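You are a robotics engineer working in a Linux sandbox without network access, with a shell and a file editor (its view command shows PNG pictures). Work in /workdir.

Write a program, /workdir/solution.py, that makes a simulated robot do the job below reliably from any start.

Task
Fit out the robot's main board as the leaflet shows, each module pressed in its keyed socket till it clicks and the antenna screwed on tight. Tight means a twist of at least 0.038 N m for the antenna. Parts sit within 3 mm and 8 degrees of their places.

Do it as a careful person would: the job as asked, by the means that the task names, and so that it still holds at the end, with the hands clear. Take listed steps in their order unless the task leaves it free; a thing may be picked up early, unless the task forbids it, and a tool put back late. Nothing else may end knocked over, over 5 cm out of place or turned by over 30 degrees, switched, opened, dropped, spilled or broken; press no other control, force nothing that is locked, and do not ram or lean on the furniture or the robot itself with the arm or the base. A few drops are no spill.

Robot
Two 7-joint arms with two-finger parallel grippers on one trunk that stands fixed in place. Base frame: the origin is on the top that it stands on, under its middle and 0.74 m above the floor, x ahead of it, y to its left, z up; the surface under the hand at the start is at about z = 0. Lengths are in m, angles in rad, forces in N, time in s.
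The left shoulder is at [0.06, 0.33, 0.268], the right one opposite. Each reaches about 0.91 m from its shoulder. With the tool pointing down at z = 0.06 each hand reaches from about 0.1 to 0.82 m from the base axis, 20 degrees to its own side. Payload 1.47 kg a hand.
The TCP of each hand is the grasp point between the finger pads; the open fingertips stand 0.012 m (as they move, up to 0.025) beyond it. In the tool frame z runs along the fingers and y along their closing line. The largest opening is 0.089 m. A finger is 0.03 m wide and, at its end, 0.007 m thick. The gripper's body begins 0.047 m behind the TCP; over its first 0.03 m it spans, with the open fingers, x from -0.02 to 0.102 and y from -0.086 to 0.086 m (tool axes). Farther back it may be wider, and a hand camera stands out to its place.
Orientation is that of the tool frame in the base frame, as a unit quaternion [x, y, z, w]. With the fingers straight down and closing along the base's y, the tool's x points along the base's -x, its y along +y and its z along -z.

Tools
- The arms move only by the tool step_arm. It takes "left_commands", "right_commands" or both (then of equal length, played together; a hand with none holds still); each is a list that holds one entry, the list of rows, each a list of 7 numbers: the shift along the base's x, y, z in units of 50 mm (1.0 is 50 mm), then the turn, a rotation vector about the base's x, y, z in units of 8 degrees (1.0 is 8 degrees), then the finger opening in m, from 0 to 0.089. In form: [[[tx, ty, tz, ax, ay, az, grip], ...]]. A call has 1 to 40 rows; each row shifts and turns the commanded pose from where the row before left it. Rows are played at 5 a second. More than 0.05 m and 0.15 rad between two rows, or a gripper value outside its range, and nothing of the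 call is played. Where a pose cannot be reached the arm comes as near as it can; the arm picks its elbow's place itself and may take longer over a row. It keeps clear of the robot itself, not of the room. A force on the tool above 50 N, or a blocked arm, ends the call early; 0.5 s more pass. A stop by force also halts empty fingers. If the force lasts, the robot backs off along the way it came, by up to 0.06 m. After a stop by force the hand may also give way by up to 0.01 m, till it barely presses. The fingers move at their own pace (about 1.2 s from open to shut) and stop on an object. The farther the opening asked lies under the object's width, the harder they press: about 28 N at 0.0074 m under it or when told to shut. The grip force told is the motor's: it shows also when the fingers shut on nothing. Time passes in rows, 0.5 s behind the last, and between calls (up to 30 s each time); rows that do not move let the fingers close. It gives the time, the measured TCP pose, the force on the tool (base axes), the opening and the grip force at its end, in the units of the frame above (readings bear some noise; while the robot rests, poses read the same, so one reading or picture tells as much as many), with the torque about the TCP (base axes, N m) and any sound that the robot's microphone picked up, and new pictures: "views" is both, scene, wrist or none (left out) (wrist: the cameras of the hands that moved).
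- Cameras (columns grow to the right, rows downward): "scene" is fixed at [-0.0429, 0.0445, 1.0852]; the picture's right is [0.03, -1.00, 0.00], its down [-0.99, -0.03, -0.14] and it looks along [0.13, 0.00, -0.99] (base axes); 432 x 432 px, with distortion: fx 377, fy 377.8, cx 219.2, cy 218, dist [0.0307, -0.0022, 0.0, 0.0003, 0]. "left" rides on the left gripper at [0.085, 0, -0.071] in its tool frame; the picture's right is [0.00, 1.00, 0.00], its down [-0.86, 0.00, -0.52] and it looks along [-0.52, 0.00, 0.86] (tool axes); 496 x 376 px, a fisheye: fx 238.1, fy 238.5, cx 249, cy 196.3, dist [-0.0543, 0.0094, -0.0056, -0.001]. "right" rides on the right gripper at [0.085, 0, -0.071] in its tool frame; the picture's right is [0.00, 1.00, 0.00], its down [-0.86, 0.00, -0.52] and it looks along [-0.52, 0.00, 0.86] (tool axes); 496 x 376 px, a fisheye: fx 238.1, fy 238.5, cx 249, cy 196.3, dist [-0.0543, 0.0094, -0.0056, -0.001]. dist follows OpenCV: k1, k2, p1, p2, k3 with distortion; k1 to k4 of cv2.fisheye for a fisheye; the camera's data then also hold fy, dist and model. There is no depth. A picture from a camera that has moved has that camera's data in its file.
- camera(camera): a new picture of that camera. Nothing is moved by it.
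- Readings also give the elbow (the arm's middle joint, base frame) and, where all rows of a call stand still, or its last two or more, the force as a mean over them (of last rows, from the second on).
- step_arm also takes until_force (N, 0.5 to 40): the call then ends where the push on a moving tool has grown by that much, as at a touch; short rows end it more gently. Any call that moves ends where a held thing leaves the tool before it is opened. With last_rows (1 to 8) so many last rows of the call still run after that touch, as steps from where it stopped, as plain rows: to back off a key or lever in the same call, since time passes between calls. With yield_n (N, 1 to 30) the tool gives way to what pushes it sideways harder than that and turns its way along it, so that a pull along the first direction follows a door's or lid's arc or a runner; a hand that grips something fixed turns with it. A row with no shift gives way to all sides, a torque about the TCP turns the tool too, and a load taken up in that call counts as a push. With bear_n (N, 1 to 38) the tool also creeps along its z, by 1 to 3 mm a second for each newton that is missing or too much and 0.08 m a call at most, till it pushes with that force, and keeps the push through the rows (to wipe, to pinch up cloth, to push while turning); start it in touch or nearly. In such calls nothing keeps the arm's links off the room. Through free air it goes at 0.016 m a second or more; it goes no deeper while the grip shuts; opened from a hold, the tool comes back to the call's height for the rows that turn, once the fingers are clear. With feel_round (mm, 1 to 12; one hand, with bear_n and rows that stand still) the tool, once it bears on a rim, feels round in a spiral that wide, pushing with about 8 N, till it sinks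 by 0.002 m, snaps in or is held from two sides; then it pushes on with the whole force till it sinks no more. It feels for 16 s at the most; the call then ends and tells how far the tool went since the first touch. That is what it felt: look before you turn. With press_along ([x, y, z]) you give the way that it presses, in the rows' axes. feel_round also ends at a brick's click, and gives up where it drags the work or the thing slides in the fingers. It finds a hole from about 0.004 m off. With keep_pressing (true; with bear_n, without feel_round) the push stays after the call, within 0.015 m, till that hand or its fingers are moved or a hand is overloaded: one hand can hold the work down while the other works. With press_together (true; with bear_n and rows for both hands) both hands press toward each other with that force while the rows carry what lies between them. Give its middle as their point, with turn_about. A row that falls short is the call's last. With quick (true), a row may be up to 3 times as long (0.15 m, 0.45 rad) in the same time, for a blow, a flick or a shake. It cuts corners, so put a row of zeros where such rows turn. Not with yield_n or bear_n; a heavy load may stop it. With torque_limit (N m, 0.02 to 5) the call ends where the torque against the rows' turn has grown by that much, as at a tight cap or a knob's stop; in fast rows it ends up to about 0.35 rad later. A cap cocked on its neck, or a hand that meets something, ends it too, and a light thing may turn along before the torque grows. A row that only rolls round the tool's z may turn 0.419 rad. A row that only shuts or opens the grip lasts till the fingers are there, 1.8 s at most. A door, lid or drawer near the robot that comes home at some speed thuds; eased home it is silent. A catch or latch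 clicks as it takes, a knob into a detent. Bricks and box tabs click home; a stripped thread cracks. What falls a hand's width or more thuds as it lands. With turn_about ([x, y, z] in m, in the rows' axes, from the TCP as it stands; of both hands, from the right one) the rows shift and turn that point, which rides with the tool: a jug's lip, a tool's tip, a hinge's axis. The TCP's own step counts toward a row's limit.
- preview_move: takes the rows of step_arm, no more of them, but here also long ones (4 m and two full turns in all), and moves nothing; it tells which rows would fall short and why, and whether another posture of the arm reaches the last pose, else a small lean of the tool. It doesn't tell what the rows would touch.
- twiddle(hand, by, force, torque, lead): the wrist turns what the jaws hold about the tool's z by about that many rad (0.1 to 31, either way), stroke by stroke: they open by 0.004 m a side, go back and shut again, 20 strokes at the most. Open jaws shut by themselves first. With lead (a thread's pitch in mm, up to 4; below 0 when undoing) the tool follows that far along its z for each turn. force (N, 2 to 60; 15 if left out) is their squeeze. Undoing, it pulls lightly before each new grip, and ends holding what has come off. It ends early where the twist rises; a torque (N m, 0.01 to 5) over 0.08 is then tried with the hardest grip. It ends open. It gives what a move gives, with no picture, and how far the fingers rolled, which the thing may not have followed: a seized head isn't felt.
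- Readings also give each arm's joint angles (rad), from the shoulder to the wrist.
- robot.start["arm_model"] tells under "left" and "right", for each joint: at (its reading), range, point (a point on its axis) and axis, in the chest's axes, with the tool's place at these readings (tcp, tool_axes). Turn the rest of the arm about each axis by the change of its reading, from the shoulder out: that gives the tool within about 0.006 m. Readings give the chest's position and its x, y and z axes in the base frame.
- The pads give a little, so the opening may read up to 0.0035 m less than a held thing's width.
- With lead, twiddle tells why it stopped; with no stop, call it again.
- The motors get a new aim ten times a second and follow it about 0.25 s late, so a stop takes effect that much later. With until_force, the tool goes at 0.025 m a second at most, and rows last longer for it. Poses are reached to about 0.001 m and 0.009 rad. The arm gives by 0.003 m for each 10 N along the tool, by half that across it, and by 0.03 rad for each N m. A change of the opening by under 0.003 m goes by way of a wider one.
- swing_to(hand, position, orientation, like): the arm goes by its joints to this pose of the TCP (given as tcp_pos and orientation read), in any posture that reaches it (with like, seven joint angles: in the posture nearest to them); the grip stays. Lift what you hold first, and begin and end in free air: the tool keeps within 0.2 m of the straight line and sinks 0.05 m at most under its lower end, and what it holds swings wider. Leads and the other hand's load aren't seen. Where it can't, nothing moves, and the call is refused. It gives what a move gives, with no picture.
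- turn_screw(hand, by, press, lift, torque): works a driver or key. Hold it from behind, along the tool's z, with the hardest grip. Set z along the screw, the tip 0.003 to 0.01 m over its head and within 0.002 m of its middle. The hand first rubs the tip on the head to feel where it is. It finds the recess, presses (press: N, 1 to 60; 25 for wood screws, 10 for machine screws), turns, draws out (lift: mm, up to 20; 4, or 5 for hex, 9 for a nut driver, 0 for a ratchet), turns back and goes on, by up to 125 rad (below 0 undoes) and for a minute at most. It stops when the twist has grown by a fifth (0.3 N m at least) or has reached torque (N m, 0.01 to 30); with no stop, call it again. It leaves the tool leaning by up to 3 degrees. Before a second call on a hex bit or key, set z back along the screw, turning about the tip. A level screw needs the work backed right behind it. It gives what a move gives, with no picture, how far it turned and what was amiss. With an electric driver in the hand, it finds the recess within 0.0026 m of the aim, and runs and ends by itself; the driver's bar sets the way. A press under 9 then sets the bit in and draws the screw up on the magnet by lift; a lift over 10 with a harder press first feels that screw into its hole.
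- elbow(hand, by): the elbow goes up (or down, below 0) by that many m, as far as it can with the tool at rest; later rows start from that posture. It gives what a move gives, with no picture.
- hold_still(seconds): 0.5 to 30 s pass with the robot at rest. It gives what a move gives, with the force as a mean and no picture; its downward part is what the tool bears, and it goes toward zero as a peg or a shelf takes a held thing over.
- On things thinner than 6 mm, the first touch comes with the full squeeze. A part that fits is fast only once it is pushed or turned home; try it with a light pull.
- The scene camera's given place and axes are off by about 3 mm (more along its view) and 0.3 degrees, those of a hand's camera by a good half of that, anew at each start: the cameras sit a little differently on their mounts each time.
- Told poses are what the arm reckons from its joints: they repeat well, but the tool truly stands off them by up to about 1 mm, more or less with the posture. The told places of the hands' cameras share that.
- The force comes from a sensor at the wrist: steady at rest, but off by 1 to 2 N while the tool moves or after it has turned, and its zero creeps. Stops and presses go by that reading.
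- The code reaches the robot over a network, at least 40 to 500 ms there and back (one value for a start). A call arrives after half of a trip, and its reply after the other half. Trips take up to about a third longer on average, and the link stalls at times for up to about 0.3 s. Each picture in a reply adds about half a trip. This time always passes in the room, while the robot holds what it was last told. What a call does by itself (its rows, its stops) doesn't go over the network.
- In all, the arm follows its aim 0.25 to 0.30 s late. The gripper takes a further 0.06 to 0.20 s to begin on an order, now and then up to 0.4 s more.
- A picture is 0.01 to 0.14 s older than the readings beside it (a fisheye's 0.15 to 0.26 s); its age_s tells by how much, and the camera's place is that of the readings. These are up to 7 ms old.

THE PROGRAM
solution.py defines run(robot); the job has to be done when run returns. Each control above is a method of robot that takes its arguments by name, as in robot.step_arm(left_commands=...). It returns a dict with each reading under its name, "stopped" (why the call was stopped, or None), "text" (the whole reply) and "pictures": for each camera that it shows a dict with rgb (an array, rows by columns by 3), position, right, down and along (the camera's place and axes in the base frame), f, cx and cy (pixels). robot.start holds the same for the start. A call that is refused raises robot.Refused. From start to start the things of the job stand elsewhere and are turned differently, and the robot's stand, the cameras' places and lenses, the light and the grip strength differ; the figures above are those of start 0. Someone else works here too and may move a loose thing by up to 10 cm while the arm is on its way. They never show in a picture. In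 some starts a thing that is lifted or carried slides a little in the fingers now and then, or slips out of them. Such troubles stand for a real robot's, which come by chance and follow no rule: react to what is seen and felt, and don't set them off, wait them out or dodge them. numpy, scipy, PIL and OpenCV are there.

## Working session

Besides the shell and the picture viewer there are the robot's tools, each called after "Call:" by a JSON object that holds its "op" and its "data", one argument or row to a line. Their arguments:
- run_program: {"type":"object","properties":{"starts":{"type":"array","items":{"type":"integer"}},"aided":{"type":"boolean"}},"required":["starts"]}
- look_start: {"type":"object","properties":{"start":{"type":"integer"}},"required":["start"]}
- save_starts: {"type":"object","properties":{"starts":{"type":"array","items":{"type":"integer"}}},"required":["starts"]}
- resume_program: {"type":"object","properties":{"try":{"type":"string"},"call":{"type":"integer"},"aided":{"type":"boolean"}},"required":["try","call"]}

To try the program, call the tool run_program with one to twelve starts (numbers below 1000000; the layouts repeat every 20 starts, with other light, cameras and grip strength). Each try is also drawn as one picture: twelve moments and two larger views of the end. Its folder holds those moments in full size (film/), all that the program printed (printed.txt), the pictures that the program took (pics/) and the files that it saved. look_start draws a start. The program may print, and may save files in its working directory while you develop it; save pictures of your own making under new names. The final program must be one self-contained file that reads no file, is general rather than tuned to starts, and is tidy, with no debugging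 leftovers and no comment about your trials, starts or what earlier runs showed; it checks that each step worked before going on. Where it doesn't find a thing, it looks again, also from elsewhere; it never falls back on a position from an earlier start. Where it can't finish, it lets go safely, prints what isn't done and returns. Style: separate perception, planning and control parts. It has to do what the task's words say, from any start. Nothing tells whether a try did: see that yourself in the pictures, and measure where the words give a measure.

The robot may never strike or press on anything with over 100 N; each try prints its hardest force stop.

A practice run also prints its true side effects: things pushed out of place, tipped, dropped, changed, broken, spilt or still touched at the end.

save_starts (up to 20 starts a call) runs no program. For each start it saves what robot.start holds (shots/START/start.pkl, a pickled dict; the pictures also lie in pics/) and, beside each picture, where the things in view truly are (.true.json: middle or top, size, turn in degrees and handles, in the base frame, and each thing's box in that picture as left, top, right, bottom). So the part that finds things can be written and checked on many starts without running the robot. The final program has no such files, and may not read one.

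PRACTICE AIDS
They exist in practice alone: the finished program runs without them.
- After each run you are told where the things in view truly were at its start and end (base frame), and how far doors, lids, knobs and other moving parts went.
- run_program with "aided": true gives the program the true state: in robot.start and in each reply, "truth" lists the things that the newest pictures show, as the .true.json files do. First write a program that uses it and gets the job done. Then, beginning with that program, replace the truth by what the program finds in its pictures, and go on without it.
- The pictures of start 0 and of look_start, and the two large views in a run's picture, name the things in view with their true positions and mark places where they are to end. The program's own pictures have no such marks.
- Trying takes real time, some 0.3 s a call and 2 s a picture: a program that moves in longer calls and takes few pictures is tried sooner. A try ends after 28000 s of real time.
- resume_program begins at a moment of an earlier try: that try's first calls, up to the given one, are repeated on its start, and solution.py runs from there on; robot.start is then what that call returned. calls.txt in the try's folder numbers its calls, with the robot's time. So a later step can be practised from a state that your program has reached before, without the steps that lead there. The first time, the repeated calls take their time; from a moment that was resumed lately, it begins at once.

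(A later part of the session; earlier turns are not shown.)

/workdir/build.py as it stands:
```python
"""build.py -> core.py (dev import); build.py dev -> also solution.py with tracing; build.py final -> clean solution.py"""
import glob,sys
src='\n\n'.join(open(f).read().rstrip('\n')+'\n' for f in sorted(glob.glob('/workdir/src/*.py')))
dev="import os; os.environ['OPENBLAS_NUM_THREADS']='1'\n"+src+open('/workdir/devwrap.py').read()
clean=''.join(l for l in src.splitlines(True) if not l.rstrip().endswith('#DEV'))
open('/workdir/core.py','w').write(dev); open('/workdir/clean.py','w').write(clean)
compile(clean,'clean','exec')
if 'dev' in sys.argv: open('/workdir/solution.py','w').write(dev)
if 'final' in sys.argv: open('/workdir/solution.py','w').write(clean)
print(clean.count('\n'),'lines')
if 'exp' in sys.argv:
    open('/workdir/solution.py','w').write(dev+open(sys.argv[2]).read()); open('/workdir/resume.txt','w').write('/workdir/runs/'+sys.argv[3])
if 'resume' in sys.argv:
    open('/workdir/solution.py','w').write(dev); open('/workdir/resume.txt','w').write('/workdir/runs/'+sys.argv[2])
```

```bash
cd /workdir && cat src/90_job.py src/80_handler.py
```

```text
# ======================================================================================
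# Control: the job
# ======================================================================================

ROUNDS_PER_PART = 16


class Job:
    """Works through the leaflet. Each round looks at how things stand, and does the next thing."""

    def __init__(self, robot):
        self.rig = Rig(robot)
        self.world = self.rig.world
        self.scout = Scout(self.rig)
        self.handler = Handler(self.rig, self.scout)
        self.surveyed = self.tight = False
        self.searches = 0

    @property
    def step(self):
        """The first kind of part of which not all are in their seats."""
        return next((kind for kind in STEPS if self.world.free_seats(kind)), None)

    @property
    def holder(self):
        return next((arm for arm in self.rig.arms if arm.held), None)

    def planner(self, part):
        return Planner(self.world, part, self.rig.at_hand and self.rig.at_hand.kinematics)

    def do(self):
        rounds, seated = 0, len(self.world.seated())
        while not self.tight:
            if len(self.world.seated()) > seated:
                rounds, seated = 0, len(self.world.seated())
            if rounds == ROUNDS_PER_PART + 8 * (not seated):
                raise GiveUp('too many tries at the same step')
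            rounds += 1
            checkpoint(self) #DEV
            try:
                self.advance()
            except (Setback, self.rig.arms[0].robot.Refused) as setback:
                print(f'Setback: {setback}.')
                trace('SETBACK', setback) #DEV
                self.recover()

    def advance(self):
        world = self.world
        suspects = [part for part in world.loose() if part.suspect]
        if not world.leaflet or not world.bench:
            self.scout.find_furniture()
        elif not self.surveyed:
            self.scout.survey()
            self.surveyed = True
            if world.missing():
                self.scout.search(thorough=False)
            trace('survey', [kind.name for kind in world.missing()], *['\n     %s %s' % (p.kind.name, compare(p.kind, p.pose)) for p in world.parts]) #DEV
        elif self.holder:
            self.deliver(self.holder)
        elif suspects:
            self.scout.examine(suspects[0])
        elif self.scout.trails:
            self.scout.search(thorough=False)
        elif not self.step:
            self.handler.tighten(next(part for part in world.parts if part.kind is ANTENNA))
            self.tight = True
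        elif world.loose(self.step):
            self.fetch(self.step)
        else:
            self.search_again()

    def search_again(self):
        """A part that is due is missing. Search widely; the second time, doubt all that was found before."""
        self.searches += 1
        if self.searches > 3:
            raise GiveUp(f'a {self.step.name} was not found')
        if self.searches > 1:
            self.world.parts = [part for part in self.world.parts if part.seat is not None or part.kind is ANTENNA]
            self.scout.survey()
        self.scout.search(thorough=True)

    def fetch(self, kind):
        """Pick up a part of that kind, or else move a neighbour out of its way."""
        hand = (self.rig.at_hand or self.rig.arms[0]).tool.p
        parts = sorted(self.world.loose(kind), key=lambda part: (
            part.failures, not part.views or part.doubt > MM, part.pose.R[2, 2] < 0.9, norm(part.middle - hand)))
        part = parts[0]
        if not self.know(part):
            return
        if not self.pick(part, range(1, MOST_MOVES + 1)):
            part.failures += 1
            if all(other.failures for other in parts):
                self.make_room(part)

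    def know(self, part):
        """See to it that a part's pose is known well. Returns False if something else needs looking at first."""
        if (part.doubt > 0.5 * MM or not part.views) and not self.scout.examine(part):
            return False
        self.scout.sharpen_neighbours(part)
        return not any(other.suspect for other in self.world.loose())

    def pick(self, part, move_counts):
        picks = itertools.islice(self.planner(part).plans(move_counts), 8)
        return any(self.handler.pick(part, pick) for pick in picks)

    def make_room(self, part):
        neighbours = [other for other in self.world.loose()
                      if other is not part and norm(other.middle - part.middle) < 0.12]
        for other in sorted(neighbours, key=lambda other: norm(other.middle - part.middle)):
            if not self.know(other) or self.pick(other, (2, 3, 0)):
                return
        part.suspect = True
        raise Setback(f'there is no way to take hold of the {part.kind.name}')

    def deliver(self, arm):
        """Bring the held part to its seat if its turn has come and it is held fit for that; else put it down."""
        part = arm.held.part
        planner = self.planner(part)
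        due = part.kind is self.step and not arm.held.doubtful
        for moves in (1, 2, 3, 4, 0)[not due:]:
            planner.effort = 0
            for drop in itertools.islice(planner.drops(arm.kinematics, arm.held.grasp, moves, LEAST_GAP), 4):
                if self.handler.bring(arm, drop):
                    (self.handler.put_down if drop.seat is None else self.handler.seat)(arm, drop)
                    if part.seat is not None:
                        print(f'The {part.kind.name} is in its place.')
                    return
        raise Setback(f'there is nowhere to bring the {part.kind.name}')

    def recover(self):
        """After a setback: a part that has left the fingers has to be looked for."""
        arm = self.holder
        if arm and arm.empty:
            self.scout.lose(arm.held.part, arm.tool.p)
            arm.held, arm.opening = None, 0.01

    def wind_up(self):
        """Let go safely, take the hands out of the way and tell what is left undone."""
        for _ in range(3):
            try:
                if self.holder:
                    self.holder.held.doubtful = True
                    self.deliver(self.holder)
                for arm in self.rig.arms:
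                    self.rig.park(arm)
                break
            except (Setback, self.rig.arms[0].robot.Refused):
                self.recover()
        undone = [f'{len(self.world.free_seats(kind))} x {kind.name}' for kind in STEPS if self.world.free_seats(kind)]
        undone += ['tightening the antenna'] * (not self.tight)
        print(f"Not done: {', '.join(undone)}." if undone else 'The main board is fitted out.')


def run(robot):
    job = Job(robot)
    try:
        job.do()
    except GiveUp as reason:
        print(f'Giving up: {reason}.')
    job.wind_up()
# ======================================================================================
# Control: handling the parts
# ======================================================================================

FAST, EASY, GENTLE = 5 * MM, 1.5 * MM, 0.6 * MM
TIGHTENING, THREAD_PITCH, LEAST_TURNS = 0.06, 0.7, 2


class Handler:
    """Picks parts up, puts them down, presses them home and screws the antenna on."""

    def __init__(self, rig, scout):
        self.rig, self.scout, self.world = rig, scout, rig.world
        self.turns = 0.0

    def sight(self, arm, part):
        """Check in the newest picture that a resting part is still there, and take its pose from it."""
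        pose = track_part(self.world, part, arm.view)
        gone = shows_gone(self.world, Part(part.kind, pose), arm.view, [part])
        trace('sight', part.kind.name, gone, offset(part.pose, pose, part.kind.shape), compare(part.kind, pose)) #DEV
        if gone or not near(part.kind, pose, part.pose, 3.5 * MM, 5 * DEG):
            part.suspect = True
            raise Setback(f'the {part.kind.name} is not as it was seen before')
        part.pose = pose

    def sight_held(self, arm):
        """Take from the newest picture how the part sits in the fingers. Returns whether it sits as before."""
        part, grasp = arm.held.part, arm.held.grasp
        before, fit = part.pose, track_held(self.world, part, arm.view, grasp.grip)
        part.pose, arm.held.grasp = fit.pose, Grasp(fit.pose.inverse @ arm.tool, grasp.grip)
        trace('sight_held', part.kind.name, 'q %.1f' % fit.quality, compare(part.kind, fit.pose)) #DEV
        return near(part.kind, fit.pose, before, 2 * MM, 3 * DEG)

    def reach_round(self, arm, part, grasp, way_out):
        """From just outside, bring the open fingers round a resting part."""
        self.sight(arm, part)
        if self.scout.notice(arm.view, part):
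            raise Setback('something nearby has moved')
        goal = part.pose @ grasp.tool
        try:
            for _ in range(2):
                stages = [(goal.shifted(unit(way_out) * max(0.0, min(left, (arm.tool.p - goal.p) @ unit(way_out)))), pace)
                          for left, pace in ((1.0, FAST), (4 * MM, FAST), (0.0, EASY))]
                if not arm.creep(stages, 7, look=True) or norm(arm.tool.p - goal.p) < 1.2 * MM:
                    return self.sight(arm, part)
            raise Setback(f'the fingers met something on their way to the {part.kind.name}')
        except Setback:
            arm.slide(way_out)
            raise

    def pick(self, part, pick):
        """Take hold of a part and lift it. Returns False if there is no route to it."""
        arm, grip, way_out = self.rig.arm_with(pick.arm), pick.grasp.grip, pick.access.way_out
        trace('PICK', part.kind.name, arm.name, 'moves', pick.moves, 'axis', grip.axis, 'tilt %.0f' % (tilt_of(pick.access.tool) / DEG), 'opening', pick.access.opening, 'tcp', pick.access.tool.p) #DEV
        if not self.rig.approach(arm, pick.access):
            return False
        self.reach_round(arm, part, pick.grasp, way_out)
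        arm.set_opening(0.0)
        part.views = []
        if not -4 * MM < arm.width - grip.width < 2 * MM:
            part.suspect, width = True, arm.width
            arm.set_opening(pick.access.opening)
            arm.slide(way_out)
            raise Setback(f'the fingers shut to {width / MM:.0f} mm on the {part.kind.name}, not as planned')
        arm.held = Hold(part, squeezed(Grasp(part.pose.inverse @ arm.tool, grip)))
        arm.slide(way_out, look=True)
        self.sight_held(arm)
        return True

    def release(self, arm, access):
        """Open the fingers, draw back and take a picture."""
        arm.held = None
        arm.set_opening(access.opening)
        arm.slide(access.way_out, look=True)

    def bring(self, arm, drop):
        """Carry the held part to just short of a drop. Returns False if there is no route."""
        trace('DROP', arm.held.part.kind.name, 'seat', drop.seat, 'tilt %.0f' % (tilt_of(drop.access.tool) / DEG), 'part tilt %.0f' % (angle_between(drop.pose.R[:, 2], Z) / DEG), drop.pose.p) #DEV
        if not self.rig.approach(arm, drop.access):
            return False
        if not self.sight_held(arm):
            raise Setback(f'the {arm.held.part.kind.name} has slid in the fingers')
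        return True

    def lower(self, arm, pose, brisk, beyond, force):
        """Lower the held part toward a pose till it touches. Returns how far above the pose it then is."""
        goal = pose @ arm.held.grasp.tool
        height = arm.tool.p[2] - goal.p[2]
        stages = [(goal.shifted(Z * min(height, above)), pace)
                  for above, pace in ((1.0, FAST), (brisk + 3 * MM, FAST), (brisk, EASY), (-beyond, GENTLE))]
        arm.creep(stages, force)
        return arm.tool.p[2] - goal.p[2]

    def put_down(self, arm, drop):
        """Set the held part on the mat."""
        part = arm.held.part
        for _ in range(3):
            height = self.lower(arm, drop.pose, 2 * MM, 3 * MM, 2.5)
            trace('put down at height %.1f' % (height / MM), truth_of(arm)) #DEV
            if height < 2 * MM:
                break
        else:
            self.world.hazards.append(Block(drop.pose, (0.03, 0.03, height + 0.01)))
            arm.slide(drop.access.way_out)
            raise Setback(f'something is in the way where the {part.kind.name} was to be put down')
        self.release(arm, drop.access)
        part.pose, part.doubt, part.suspect = drop.pose, 2 * MM, True
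        trace('after release', compare(part.kind, part.pose)) #DEV

    def push_home(self, arm, seat, spiral):
        """Feel the held part into its socket and press. Returns whether it has clicked."""
        clicks = arm.clicks
        self.lower(arm, seat, PLUG_LENGTH + 1.5 * MM, MM, 3)
        if arm.clicks == clicks:
            arm.feel(20, spiral)
        for force in (20, 32):
            trace('pressed', (seat.inverse @ arm.held.part.pose).p / MM, arm.clicks > clicks, truth_of(arm)) if force == 20 or arm.clicks == clicks else None #DEV
            if arm.clicks == clicks and (seat.inverse @ arm.held.part.pose).p[2] < 3 * MM:
                arm.push(force)
        return arm.clicks > clicks

    def set_on_post(self, arm, seat, spiral):
        """Feel the held antenna onto its post, where it sits above its thread. Returns whether it is on."""
        self.lower(arm, seat, PLUG_LENGTH + 1.5 * MM, 0.0, 2)
        arm.feel(5, spiral - 1)
        trace('antenna', (seat.inverse @ arm.held.part.pose).p / MM, truth_of(arm)) #DEV
        return (seat.inverse @ arm.held.part.pose).p[2] < 4 * MM

    def seat(self, arm, drop):
        """Put the held part into its seat, and check that it is there."""
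        world, part = self.world, arm.held.part
        on_bench = world.bench.inverse @ drop.pose
        insert = self.set_on_post if part.kind is ANTENNA else self.push_home
        for spiral in (3, 4, 5):
            bench = track_bench(world, [arm.view], drop.pose.p, 0.06)
            trace('bench', offset(world.bench @ on_bench, bench @ on_bench, part.kind.shape)) #DEV
            if insert(arm, bench @ on_bench, spiral):
                break
            arm.slide(drop.access.way_out, look=True)
            if not self.sight_held(arm):
                raise Setback(f'the {part.kind.name} has slid in the fingers')
        else:
            part.failures += 1
            arm.held.doubtful = True
            raise Setback(f'the {part.kind.name} does not go into its socket')
        self.release(arm, drop.access)
        part.pose, part.doubt = drop.pose.shifted(Z * 2 * MM * (part.kind is ANTENNA)), 0.5 * MM
        if not self.sits(part):
            part.suspect = True
            raise Setback(f'the {part.kind.name} is not in its place')
        part.seat = drop.seat

    def sits(self, part):
        """Whether a part is where it should be on the board: by the newest picture, or else by two more."""
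        return (shows_seated(self.world, part, [self.rig.at_hand.view])
                or shows_seated(self.world, part, self.scout.views_around(part.middle, CLOSE, 2)))

    def screw(self, arm, turns):
        """Turn the antenna between the fingers. Returns whether the twist rose to TIGHTENING."""
        reply = arm.read(arm.robot.twiddle(hand=arm.name, by=2 * math.pi * turns, force=15, torque=TIGHTENING,
                                           lead=math.copysign(THREAD_PITCH, turns)))
        rolled = re.search(r'fingers rolled: -?([\d.]+)', reply['text'])
        self.turns += math.copysign(float(rolled[1]) / (2 * math.pi), turns) if rolled else 0.0
        return 'rose to the torque' in reply['text']

    def tighten(self, antenna):
        """Screw the antenna down till it holds the full twist twice running. Binding early, it is eased back."""
        at_hand = self.rig.at_hand and self.rig.at_hand.kinematics
        for kinematics, grasp, access in plan_screwing(self.world, antenna, at_hand):
            arm = self.rig.arm_with(kinematics)
            if self.rig.approach(arm, access):
                break
        else:
            raise Setback('no hand can get at the antenna')
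        self.reach_round(arm, antenna, grasp, access.way_out)
        stops = 0
        for _ in range(8):
            stops = stops + 1 if self.screw(arm, 1) else 0
            if stops == 2 and self.turns > LEAST_TURNS:
                break
            if stops == 2:
                self.screw(arm, -0.5)
                stops = 0
        arm.set_opening(access.opening)
        arm.slide(access.way_out, look=True)
        antenna.pose = self.world.seat_pose(ANTENNA, antenna.seat)
        if not self.sits(antenna):
            antenna.seat, antenna.suspect, self.turns = None, True, 0.0
            raise Setback('the antenna is not in its place')
        if stops < 2:
            raise Setback('the antenna has not come tight')
```

```bash
cd /workdir && rm -f STOP && python3 build.py dev && (nohup sh -c 'for i in $(seq 1 200); do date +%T; free -m | sed -n 2p; ps -eo rss,pcpu,cmd --sort=-rss | head -4 | cut -c1-100; sleep 60; done' > mem.log 2>&1 &) ; sleep 1; cat mem.log
```

```text
2567 lines
10:31:09
Mem:            3984         344        3577          13         292        3640
  RSS %CPU CMD
13972  0.3 /process_api --firecracker-init --addr 0.0.0.0:2024 --max-ws-buffer-size 32768 --block-lo
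 5128  0.0 bash /dev/fd/3
```

Call:
{"op": "run_program", "data": {
  "starts": [0,1,2,4,5,12],
  "aided": true
}}

```text
start 0: the program ran to its end; ended at 1145 s after 381 calls; force stops 0; side effects: none; picture: runs/030_start0/film.png
truly, at the start (base frame, m): gyro module middle [0.034, 0.186, 0.008], turned -126.0 degrees; processor board middle [0.23, -0.395, 0.013], turned -40.0 degrees; fuse middle [0.076, 0.093, 0.014], turned 81.0 degrees; fuse middle [0.418, 0.024, 0.014], turned -80.0 degrees; relay middle [0.119, -0.186, 0.014], turned -47.0 degrees; capacitor middle [0.411, -0.085, 0.023], turned -95.0 degrees; capacitor middle [0.12, -0.033, 0.023], turned -165.0 degrees; driver card middle [0.151, 0.139, 0.021], turned -119.0 degrees; driver card middle [0.289, 0.334, 0.025], turned 107.0 degrees; driver card middle [0.289, 0.123, 0.008], turned -90.0 degrees; driver card middle [0.381, 0.114, 0.021], turned 87.0 degrees; radio module middle [0.254, -0.116, 0.014], turned -44.0 degrees; antenna middle [0.252, -0.299, 0.038], turned -90.0 degrees; leaflet middle [0.548, 0.122, 0.133], turned -87.0 degrees
truly, at the end (base frame, m): processor board middle [0.284, 0.0, 0.04], turned -90.0 degrees; fuse middle [0.219, 0.036, 0.04], turned -89.0 degrees; fuse middle [0.22, 0.0, 0.04], turned -90.0 degrees; relay middle [0.222, -0.036, 0.041], turned -90.0 degrees; capacitor middle [0.344, -0.024, 0.05], turned -88.0 degrees; capacitor middle [0.344, 0.024, 0.05], turned -89.0 degrees; driver card middle [0.305, 0.064, 0.047], turned -90.0 degrees; driver card middle [0.256, 0.065, 0.049], turned -90.0 degrees; driver card middle [0.254, -0.065, 0.048], turned -89.0 degrees; driver card middle [0.305, -0.064, 0.047],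 turned -90.0 degrees; radio module middle [0.292, 0.0, 0.06], turned -93.0 degrees; antenna middle [0.292, 0.0, 0.094], turned 30.0 degrees
The gyro module is in its place.
The processor board is in its place.
The relay is in its place.
The fuse is in its place.
The fuse is in its place.
The capacitor is in its place.
The capacitor is in its place.
The driver card is in its place.
The driver card is in its place.
The driver card is in its place.
The driver card is in its place.
The radio module is in its place.
The antenna is in its place.
The main board is fitted out.
sim 1144 real 1362 cpu 143 calls 381

start 1: the program ran to its end; ended at 751 s after 237 calls; force stops 0; side effects: none; picture: runs/030_start1/film.png
truly, at the start (base frame, m): gyro module middle [0.291, -0.188, 0.012], turned -61.0 degrees; processor board middle [0.446, -0.181, 0.013], turned -140.0 degrees; fuse middle [0.428, 0.112, 0.004], turned 29.0 degrees; fuse middle [0.468, 0.285, 0.014], turned -42.0 degrees; relay middle [0.278, -0.436, 0.014], turned -101.0 degrees; capacitor middle [0.134, -0.166, 0.023], turned -178.0 degrees; capacitor middle [0.557, -0.229, 0.023], turned 63.0 degrees; driver card middle [0.228, 0.252, 0.006], turned -26.0 degrees; driver card middle [0.251, 0.176, 0.025], turned -13.0 degrees; driver card middle [0.359, 0.065, 0.021], turned -117.0 degrees; driver card middle [0.314, 0.07, 0.023], turned 17.0 degrees; radio module middle [0.202, -0.237, 0.011], turned -99.0 degrees; antenna middle [0.302, -0.349, 0.038], turned -90.0 degrees; leaflet middle [0.617, 0.039, 0.133], turned -85.0 degrees
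truly, at the end (base frame, m): processor board middle [0.334, -0.05, 0.04], turned -90.0 degrees; fuse middle [0.27, -0.014, 0.041], turned 89.0 degrees; fuse middle [0.27, -0.049, 0.041], turned 90.0 degrees; relay middle [0.272, -0.086, 0.041], turned -90.0 degrees; capacitor middle [0.394, -0.026, 0.05], turned -92.0 degrees; capacitor middle [0.557, -0.229, 0.023], turned 63.0 degrees; driver card middle [0.228, 0.252, 0.006], turned -26.0 degrees; driver card middle [0.251, 0.176, 0.025], turned -13.0 degrees; driver card middle [0.359, 0.065, 0.021], turned -117.0 degrees; driver card middle [0.314, 0.07, 0.023], turned 17.0 degrees; radio module middle [0.202, -0.237, 0.011], turned -99.0 degrees; antenna middle [0.302, -0.349, 0.038], turned -90.0 degrees; leaflet middle [0.617, 0.039, 0.133], turned -85.0 degrees
The gyro module is in its place.
The processor board is in its place.
The relay is in its place.
The fuse is in its place.
Setback: the fuse has slid in the fingers.
The fuse is in its place.
The capacitor is in its place.
Setback: there is no way to take hold of the capacitor.
Setback: there is no way to take hold of the capacitor.
Setback: there is no way to take hold of the capacitor.
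Setback: there is no way to take hold of the capacitor.
Setback: there is no way to take hold of the capacitor.
Setback: there is no way to take hold of the capacitor.
Setback: there is no way to take hold of the capacitor.
Setback: there is no way to take hold of the capacitor.
Giving up: too many tries at the same step.
Not done: 1 x capacitor, 4 x driver card, 1 x radio module, 1 x antenna, tightening the antenna.
sim 751 real 979 cpu 262 calls 237

start 2: the program ran to its end; ended at 1099 s after 512 calls; force stops 0; side effects: none; picture: runs/030_start2/film.png
truly, at the start (base frame, m): gyro module middle [0.016, 0.108, 0.008], turned 66.0 degrees; processor board middle [0.324, -0.277, 0.015], turned 178.0 degrees; fuse middle [0.109, 0.19, 0.004], turned -97.0 degrees; fuse middle [0.168, 0.112, 0.014], turned 154.0 degrees; relay middle [0.173, -0.406, 0.014], turned -113.0 degrees; capacitor middle [0.026, -0.248, 0.023], turned -25.0 degrees; capacitor middle [0.354, -0.128, 0.023], turned -73.0 degrees; driver card middle [0.228, 0.12, 0.011], turned 84.0 degrees; driver card middle [0.352, 0.355, 0.021], turned 170.0 degrees; driver card middle [0.084, 0.005, 0.021], turned 37.0 degrees; driver card middle [0.081, 0.166, 0.021], turned -136.0 degrees; radio module middle [0.218, -0.413, 0.013], turned -167.0 degrees; antenna middle [0.202, -0.299, 0.038], turned -90.0 degrees; leaflet middle [0.495, 0.014, 0.133], turned -91.0 degrees
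truly, at the end (base frame, m): processor board middle [0.234, 0.0, 0.04], turned -90.0 degrees; fuse middle [0.17, 0.036, 0.041], turned -90.0 degrees; fuse middle [0.17, 0.0, 0.041], turned -89.0 degrees; relay middle [0.172, -0.036, 0.041], turned -90.0 degrees; capacitor middle [0.026, -0.248, 0.023], turned -25.0 degrees; capacitor middle [0.294, 0.024, 0.05], turned -89.0 degrees; driver card middle [0.228, 0.12, 0.011], turned 84.0 degrees; driver card middle [0.352, 0.355, 0.021], turned 170.0 degrees; driver card middle [0.084, 0.005, 0.021], turned 37.0 degrees; driver card middle [0.381, 0.482, 0.021], turned 0.0 degrees; radio module middle [0.218, -0.413, 0.013], turned -167.0 degrees; antenna middle [0.202, -0.299, 0.038], turned -90.0 degrees
The gyro module is in its place.
The processor board is in its place.
The relay is in its place.
The fuse is in its place.
The fuse is in its place.
The capacitor is in its place.
Setback: there is no way to take hold of the capacitor.
Setback: there is no way to take hold of the capacitor.
Setback: there is no way to take hold of the capacitor.
Setback: there is no way to take hold of the capacitor.
Setback: there is no way to take hold of the capacitor.
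Setback: there is no way to take hold of the capacitor.
Setback: there is no way to take hold of the capacitor.
Setback: there is no way to take hold of the capacitor.
Giving up: too many tries at the same step.
Not done: 1 x capacitor, 4 x driver card, 1 x radio module, 1 x antenna, tightening the antenna.
sim 1099 real 1392 cpu 293 calls 512

start 4: the program ran to its end; ended at 834 s after 347 calls; force stops 0; side effects: none; picture: runs/030_start4/film.png
truly, at the start (base frame, m): gyro module middle [0.22, 0.033, 0.008], turned 40.0 degrees; processor board middle [0.312, -0.673, 0.013], turned 126.0 degrees; fuse middle [0.384, -0.132, 0.004], turned 9.0 degrees; relay middle [0.162, -0.239, 0.014], turned 78.0 degrees; capacitor middle [0.37, -0.369, 0.023], turned 52.0 degrees; capacitor middle [0.125, -0.584, 0.023], turned -85.0 degrees; driver card middle [0.226, -0.04, 0.021], turned 81.0 degrees; driver card middle [0.477, -0.068, 0.021], turned 44.0 degrees; driver card middle [0.541, 0.013, 0.021], turned 12.0 degrees; driver card middle [0.142, -0.182, 0.021], turned -150.0 degrees; radio module middle [0.187, -0.358, 0.013], turned -94.0 degrees; antenna middle [0.302, -0.549, 0.038], turned -90.0 degrees; leaflet middle [0.628, -0.266, 0.133], turned -85.0 degrees
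truly, at the end (base frame, m): fuse middle [0.27, -0.213, 0.041], turned 90.0 degrees; relay middle [0.272, -0.286, 0.041], turned -90.0 degrees; driver card middle [0.355, -0.187, 0.047], turned -90.0 degrees; driver card middle [0.142, -0.182, 0.021], turned -150.0 degrees; radio module middle [0.187, -0.358, 0.013], turned -94.0 degrees; antenna middle [0.302, -0.549, 0.038], turned -90.0 degrees
The gyro module is in its place.
The processor board is in its place.
The relay is in its place.
The fuse is in its place.
The fuse is in its place.
The capacitor is in its place.
The capacitor is in its place.
The driver card is in its place.
The driver card is in its place.
The driver card is in its place.
Setback: there is no way to take hold of the driver card.
Setback: the driver card is not as it was seen before.
Setback: there is no way to take hold of the driver card.
Setback: there is no way to take hold of the driver card.
Setback: the fingers met something on their way to the driver card.
Setback: the fingers met something on their way to the driver card.
Setback: the fingers met something on their way to the driver card.
Setback: the fingers met something on their way to the driver card.
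Setback: the fingers met something on their way to the driver card.
Setback: the fingers met something on their way to the driver card.
Setback: the fingers met something on their way to the driver card.
Setback: the fingers met something on their way to the driver card.
Giving up: too many tries at the same step.
Not done: 1 x driver card, 1 x radio module, 1 x antenna, tightening the antenna.
sim 834 real 975 cpu 96 calls 347

start 5: the program ran to its end; ended at 1200 s after 444 calls; force stops 0; side effects: none; picture: runs/030_start5/film.png
truly, at the start (base frame, m): gyro module middle [0.227, -0.169, 0.008], turned -62.0 degrees; processor board middle [0.17, -0.36, 0.013], turned 67.0 degrees; fuse middle [0.124, 0.196, 0.014], turned -70.0 degrees; fuse middle [0.408, 0.182, 0.014], turned -12.0 degrees; relay middle [0.425, -0.243, 0.014], turned 64.0 degrees; capacitor middle [0.299, -0.449, 0.023], turned 101.0 degrees; capacitor middle [0.238, -0.489, 0.023], turned -70.0 degrees; driver card middle [0.411, 0.282, 0.021], turned -97.0 degrees; driver card middle [0.091, -0.003, 0.021], turned 45.0 degrees; driver card middle [0.275, 0.077, 0.021], turned 94.0 degrees; driver card middle [0.324, 0.331, 0.021], turned -58.0 degrees; radio module middle [0.36, -0.467, 0.013], turned 94.0 degrees; antenna middle [0.252, -0.349, 0.038], turned -90.0 degrees; leaflet middle [0.569, 0.016, 0.133], turned -85.0 degrees
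truly, at the end (base frame, m): processor board middle [0.284, -0.05, 0.04], turned -90.0 degrees; fuse middle [0.22, -0.014, 0.04], turned 90.0 degrees; fuse middle [0.22, -0.05, 0.04], turned -90.0 degrees; relay middle [0.222, -0.086, 0.041], turned -90.0 degrees; capacitor middle [0.344, -0.026, 0.05], turned -88.0 degrees; capacitor middle [0.344, -0.074, 0.05], turned -90.0 degrees; driver card middle [0.255, 0.013, 0.048], turned -90.0 degrees; driver card middle [0.304, -0.114, 0.048], turned -89.0 degrees; driver card middle [0.305, 0.014, 0.048], turned -90.0 degrees; driver card middle [0.255, -0.115, 0.048], turned -90.0 degrees; radio module middle [0.292, -0.05, 0.06], turned -93.0 degrees; antenna middle [0.292, -0.05, 0.094], turned -140.0 degrees
The gyro module is in its place.
The processor board is in its place.
Setback: the relay has slipped out of the fingers.
The relay is in its place.
The fuse is in its place.
The fuse is in its place.
The capacitor is in its place.
Setback: the capacitor has slipped out of the fingers.
The capacitor is in its place.
The driver card is in its place.
The driver card is in its place.
The driver card is in its place.
Setback: the driver card has slid in the fingers.
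The driver card is in its place.
Setback: the radio module has slipped out of the fingers.
The radio module is in its place.
The antenna is in its place.
The main board is fitted out.
sim 1200 real 1449 cpu 139 calls 444

start 12: the program ran to its end; ended at 913 s after 291 calls; force stops 0; side effects: none; picture: runs/030_start12/film.png
truly, at the start (base frame, m): gyro module middle [0.379, -0.189, 0.012], turned -52.0 degrees; processor board middle [0.159, -0.429, 0.013], turned -68.0 degrees; fuse middle [0.192, 0.075, 0.014], turned 5.0 degrees; fuse middle [0.2, 0.013, 0.014], turned -161.0 degrees; relay middle [0.499, -0.188, 0.014], turned -4.0 degrees; capacitor middle [0.539, -0.373, 0.023], turned -116.0 degrees; capacitor middle [0.2, -0.254, 0.023], turned -102.0 degrees; driver card middle [0.291, 0.072, 0.021], turned -115.0 degrees; driver card middle [0.154, 0.147, 0.021], turned -119.0 degrees; driver card middle [0.448, 0.067, 0.021], turned 29.0 degrees; driver card middle [0.352, 0.327, 0.021], turned 50.0 degrees; radio module middle [0.152, -0.089, 0.013], turned 100.0 degrees; antenna middle [0.302, -0.349, 0.038], turned -90.0 degrees; leaflet middle [0.599, 0.056, 0.133], turned -86.0 degrees
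truly, at the end (base frame, m): processor board middle [0.334, -0.05, 0.04], turned -90.0 degrees; fuse middle [0.27, -0.05, 0.04], turned -90.0 degrees; fuse middle [0.269, -0.014, 0.041], turned -90.0 degrees; relay middle [0.272, -0.086, 0.041], turned -90.0 degrees; capacitor middle [0.394, -0.074, 0.05], turned -88.0 degrees; driver card middle [0.304, 0.014, 0.048], turned -89.0 degrees; driver card middle [0.355, -0.114, 0.047], turned -90.0 degrees; driver card middle [0.305, -0.113, 0.048], turned -90.0 degrees; radio module middle [0.342, -0.05, 0.06], turned -93.0 degrees; antenna middle [0.342, -0.05, 0.095], turned 66.0 degrees
The gyro module is in its place.
The processor board is in its place.
The relay is in its place.
The fuse is in its place.
The fuse is in its place.
The capacitor is in its place.
The capacitor is in its place.
The driver card is in its place.
The driver card is in its place.
The driver card is in its place.
The driver card is in its place.
The radio module is in its place.
The antenna is in its place.
The main board is fitted out.
sim 912 real 1105 cpu 93 calls 291
```

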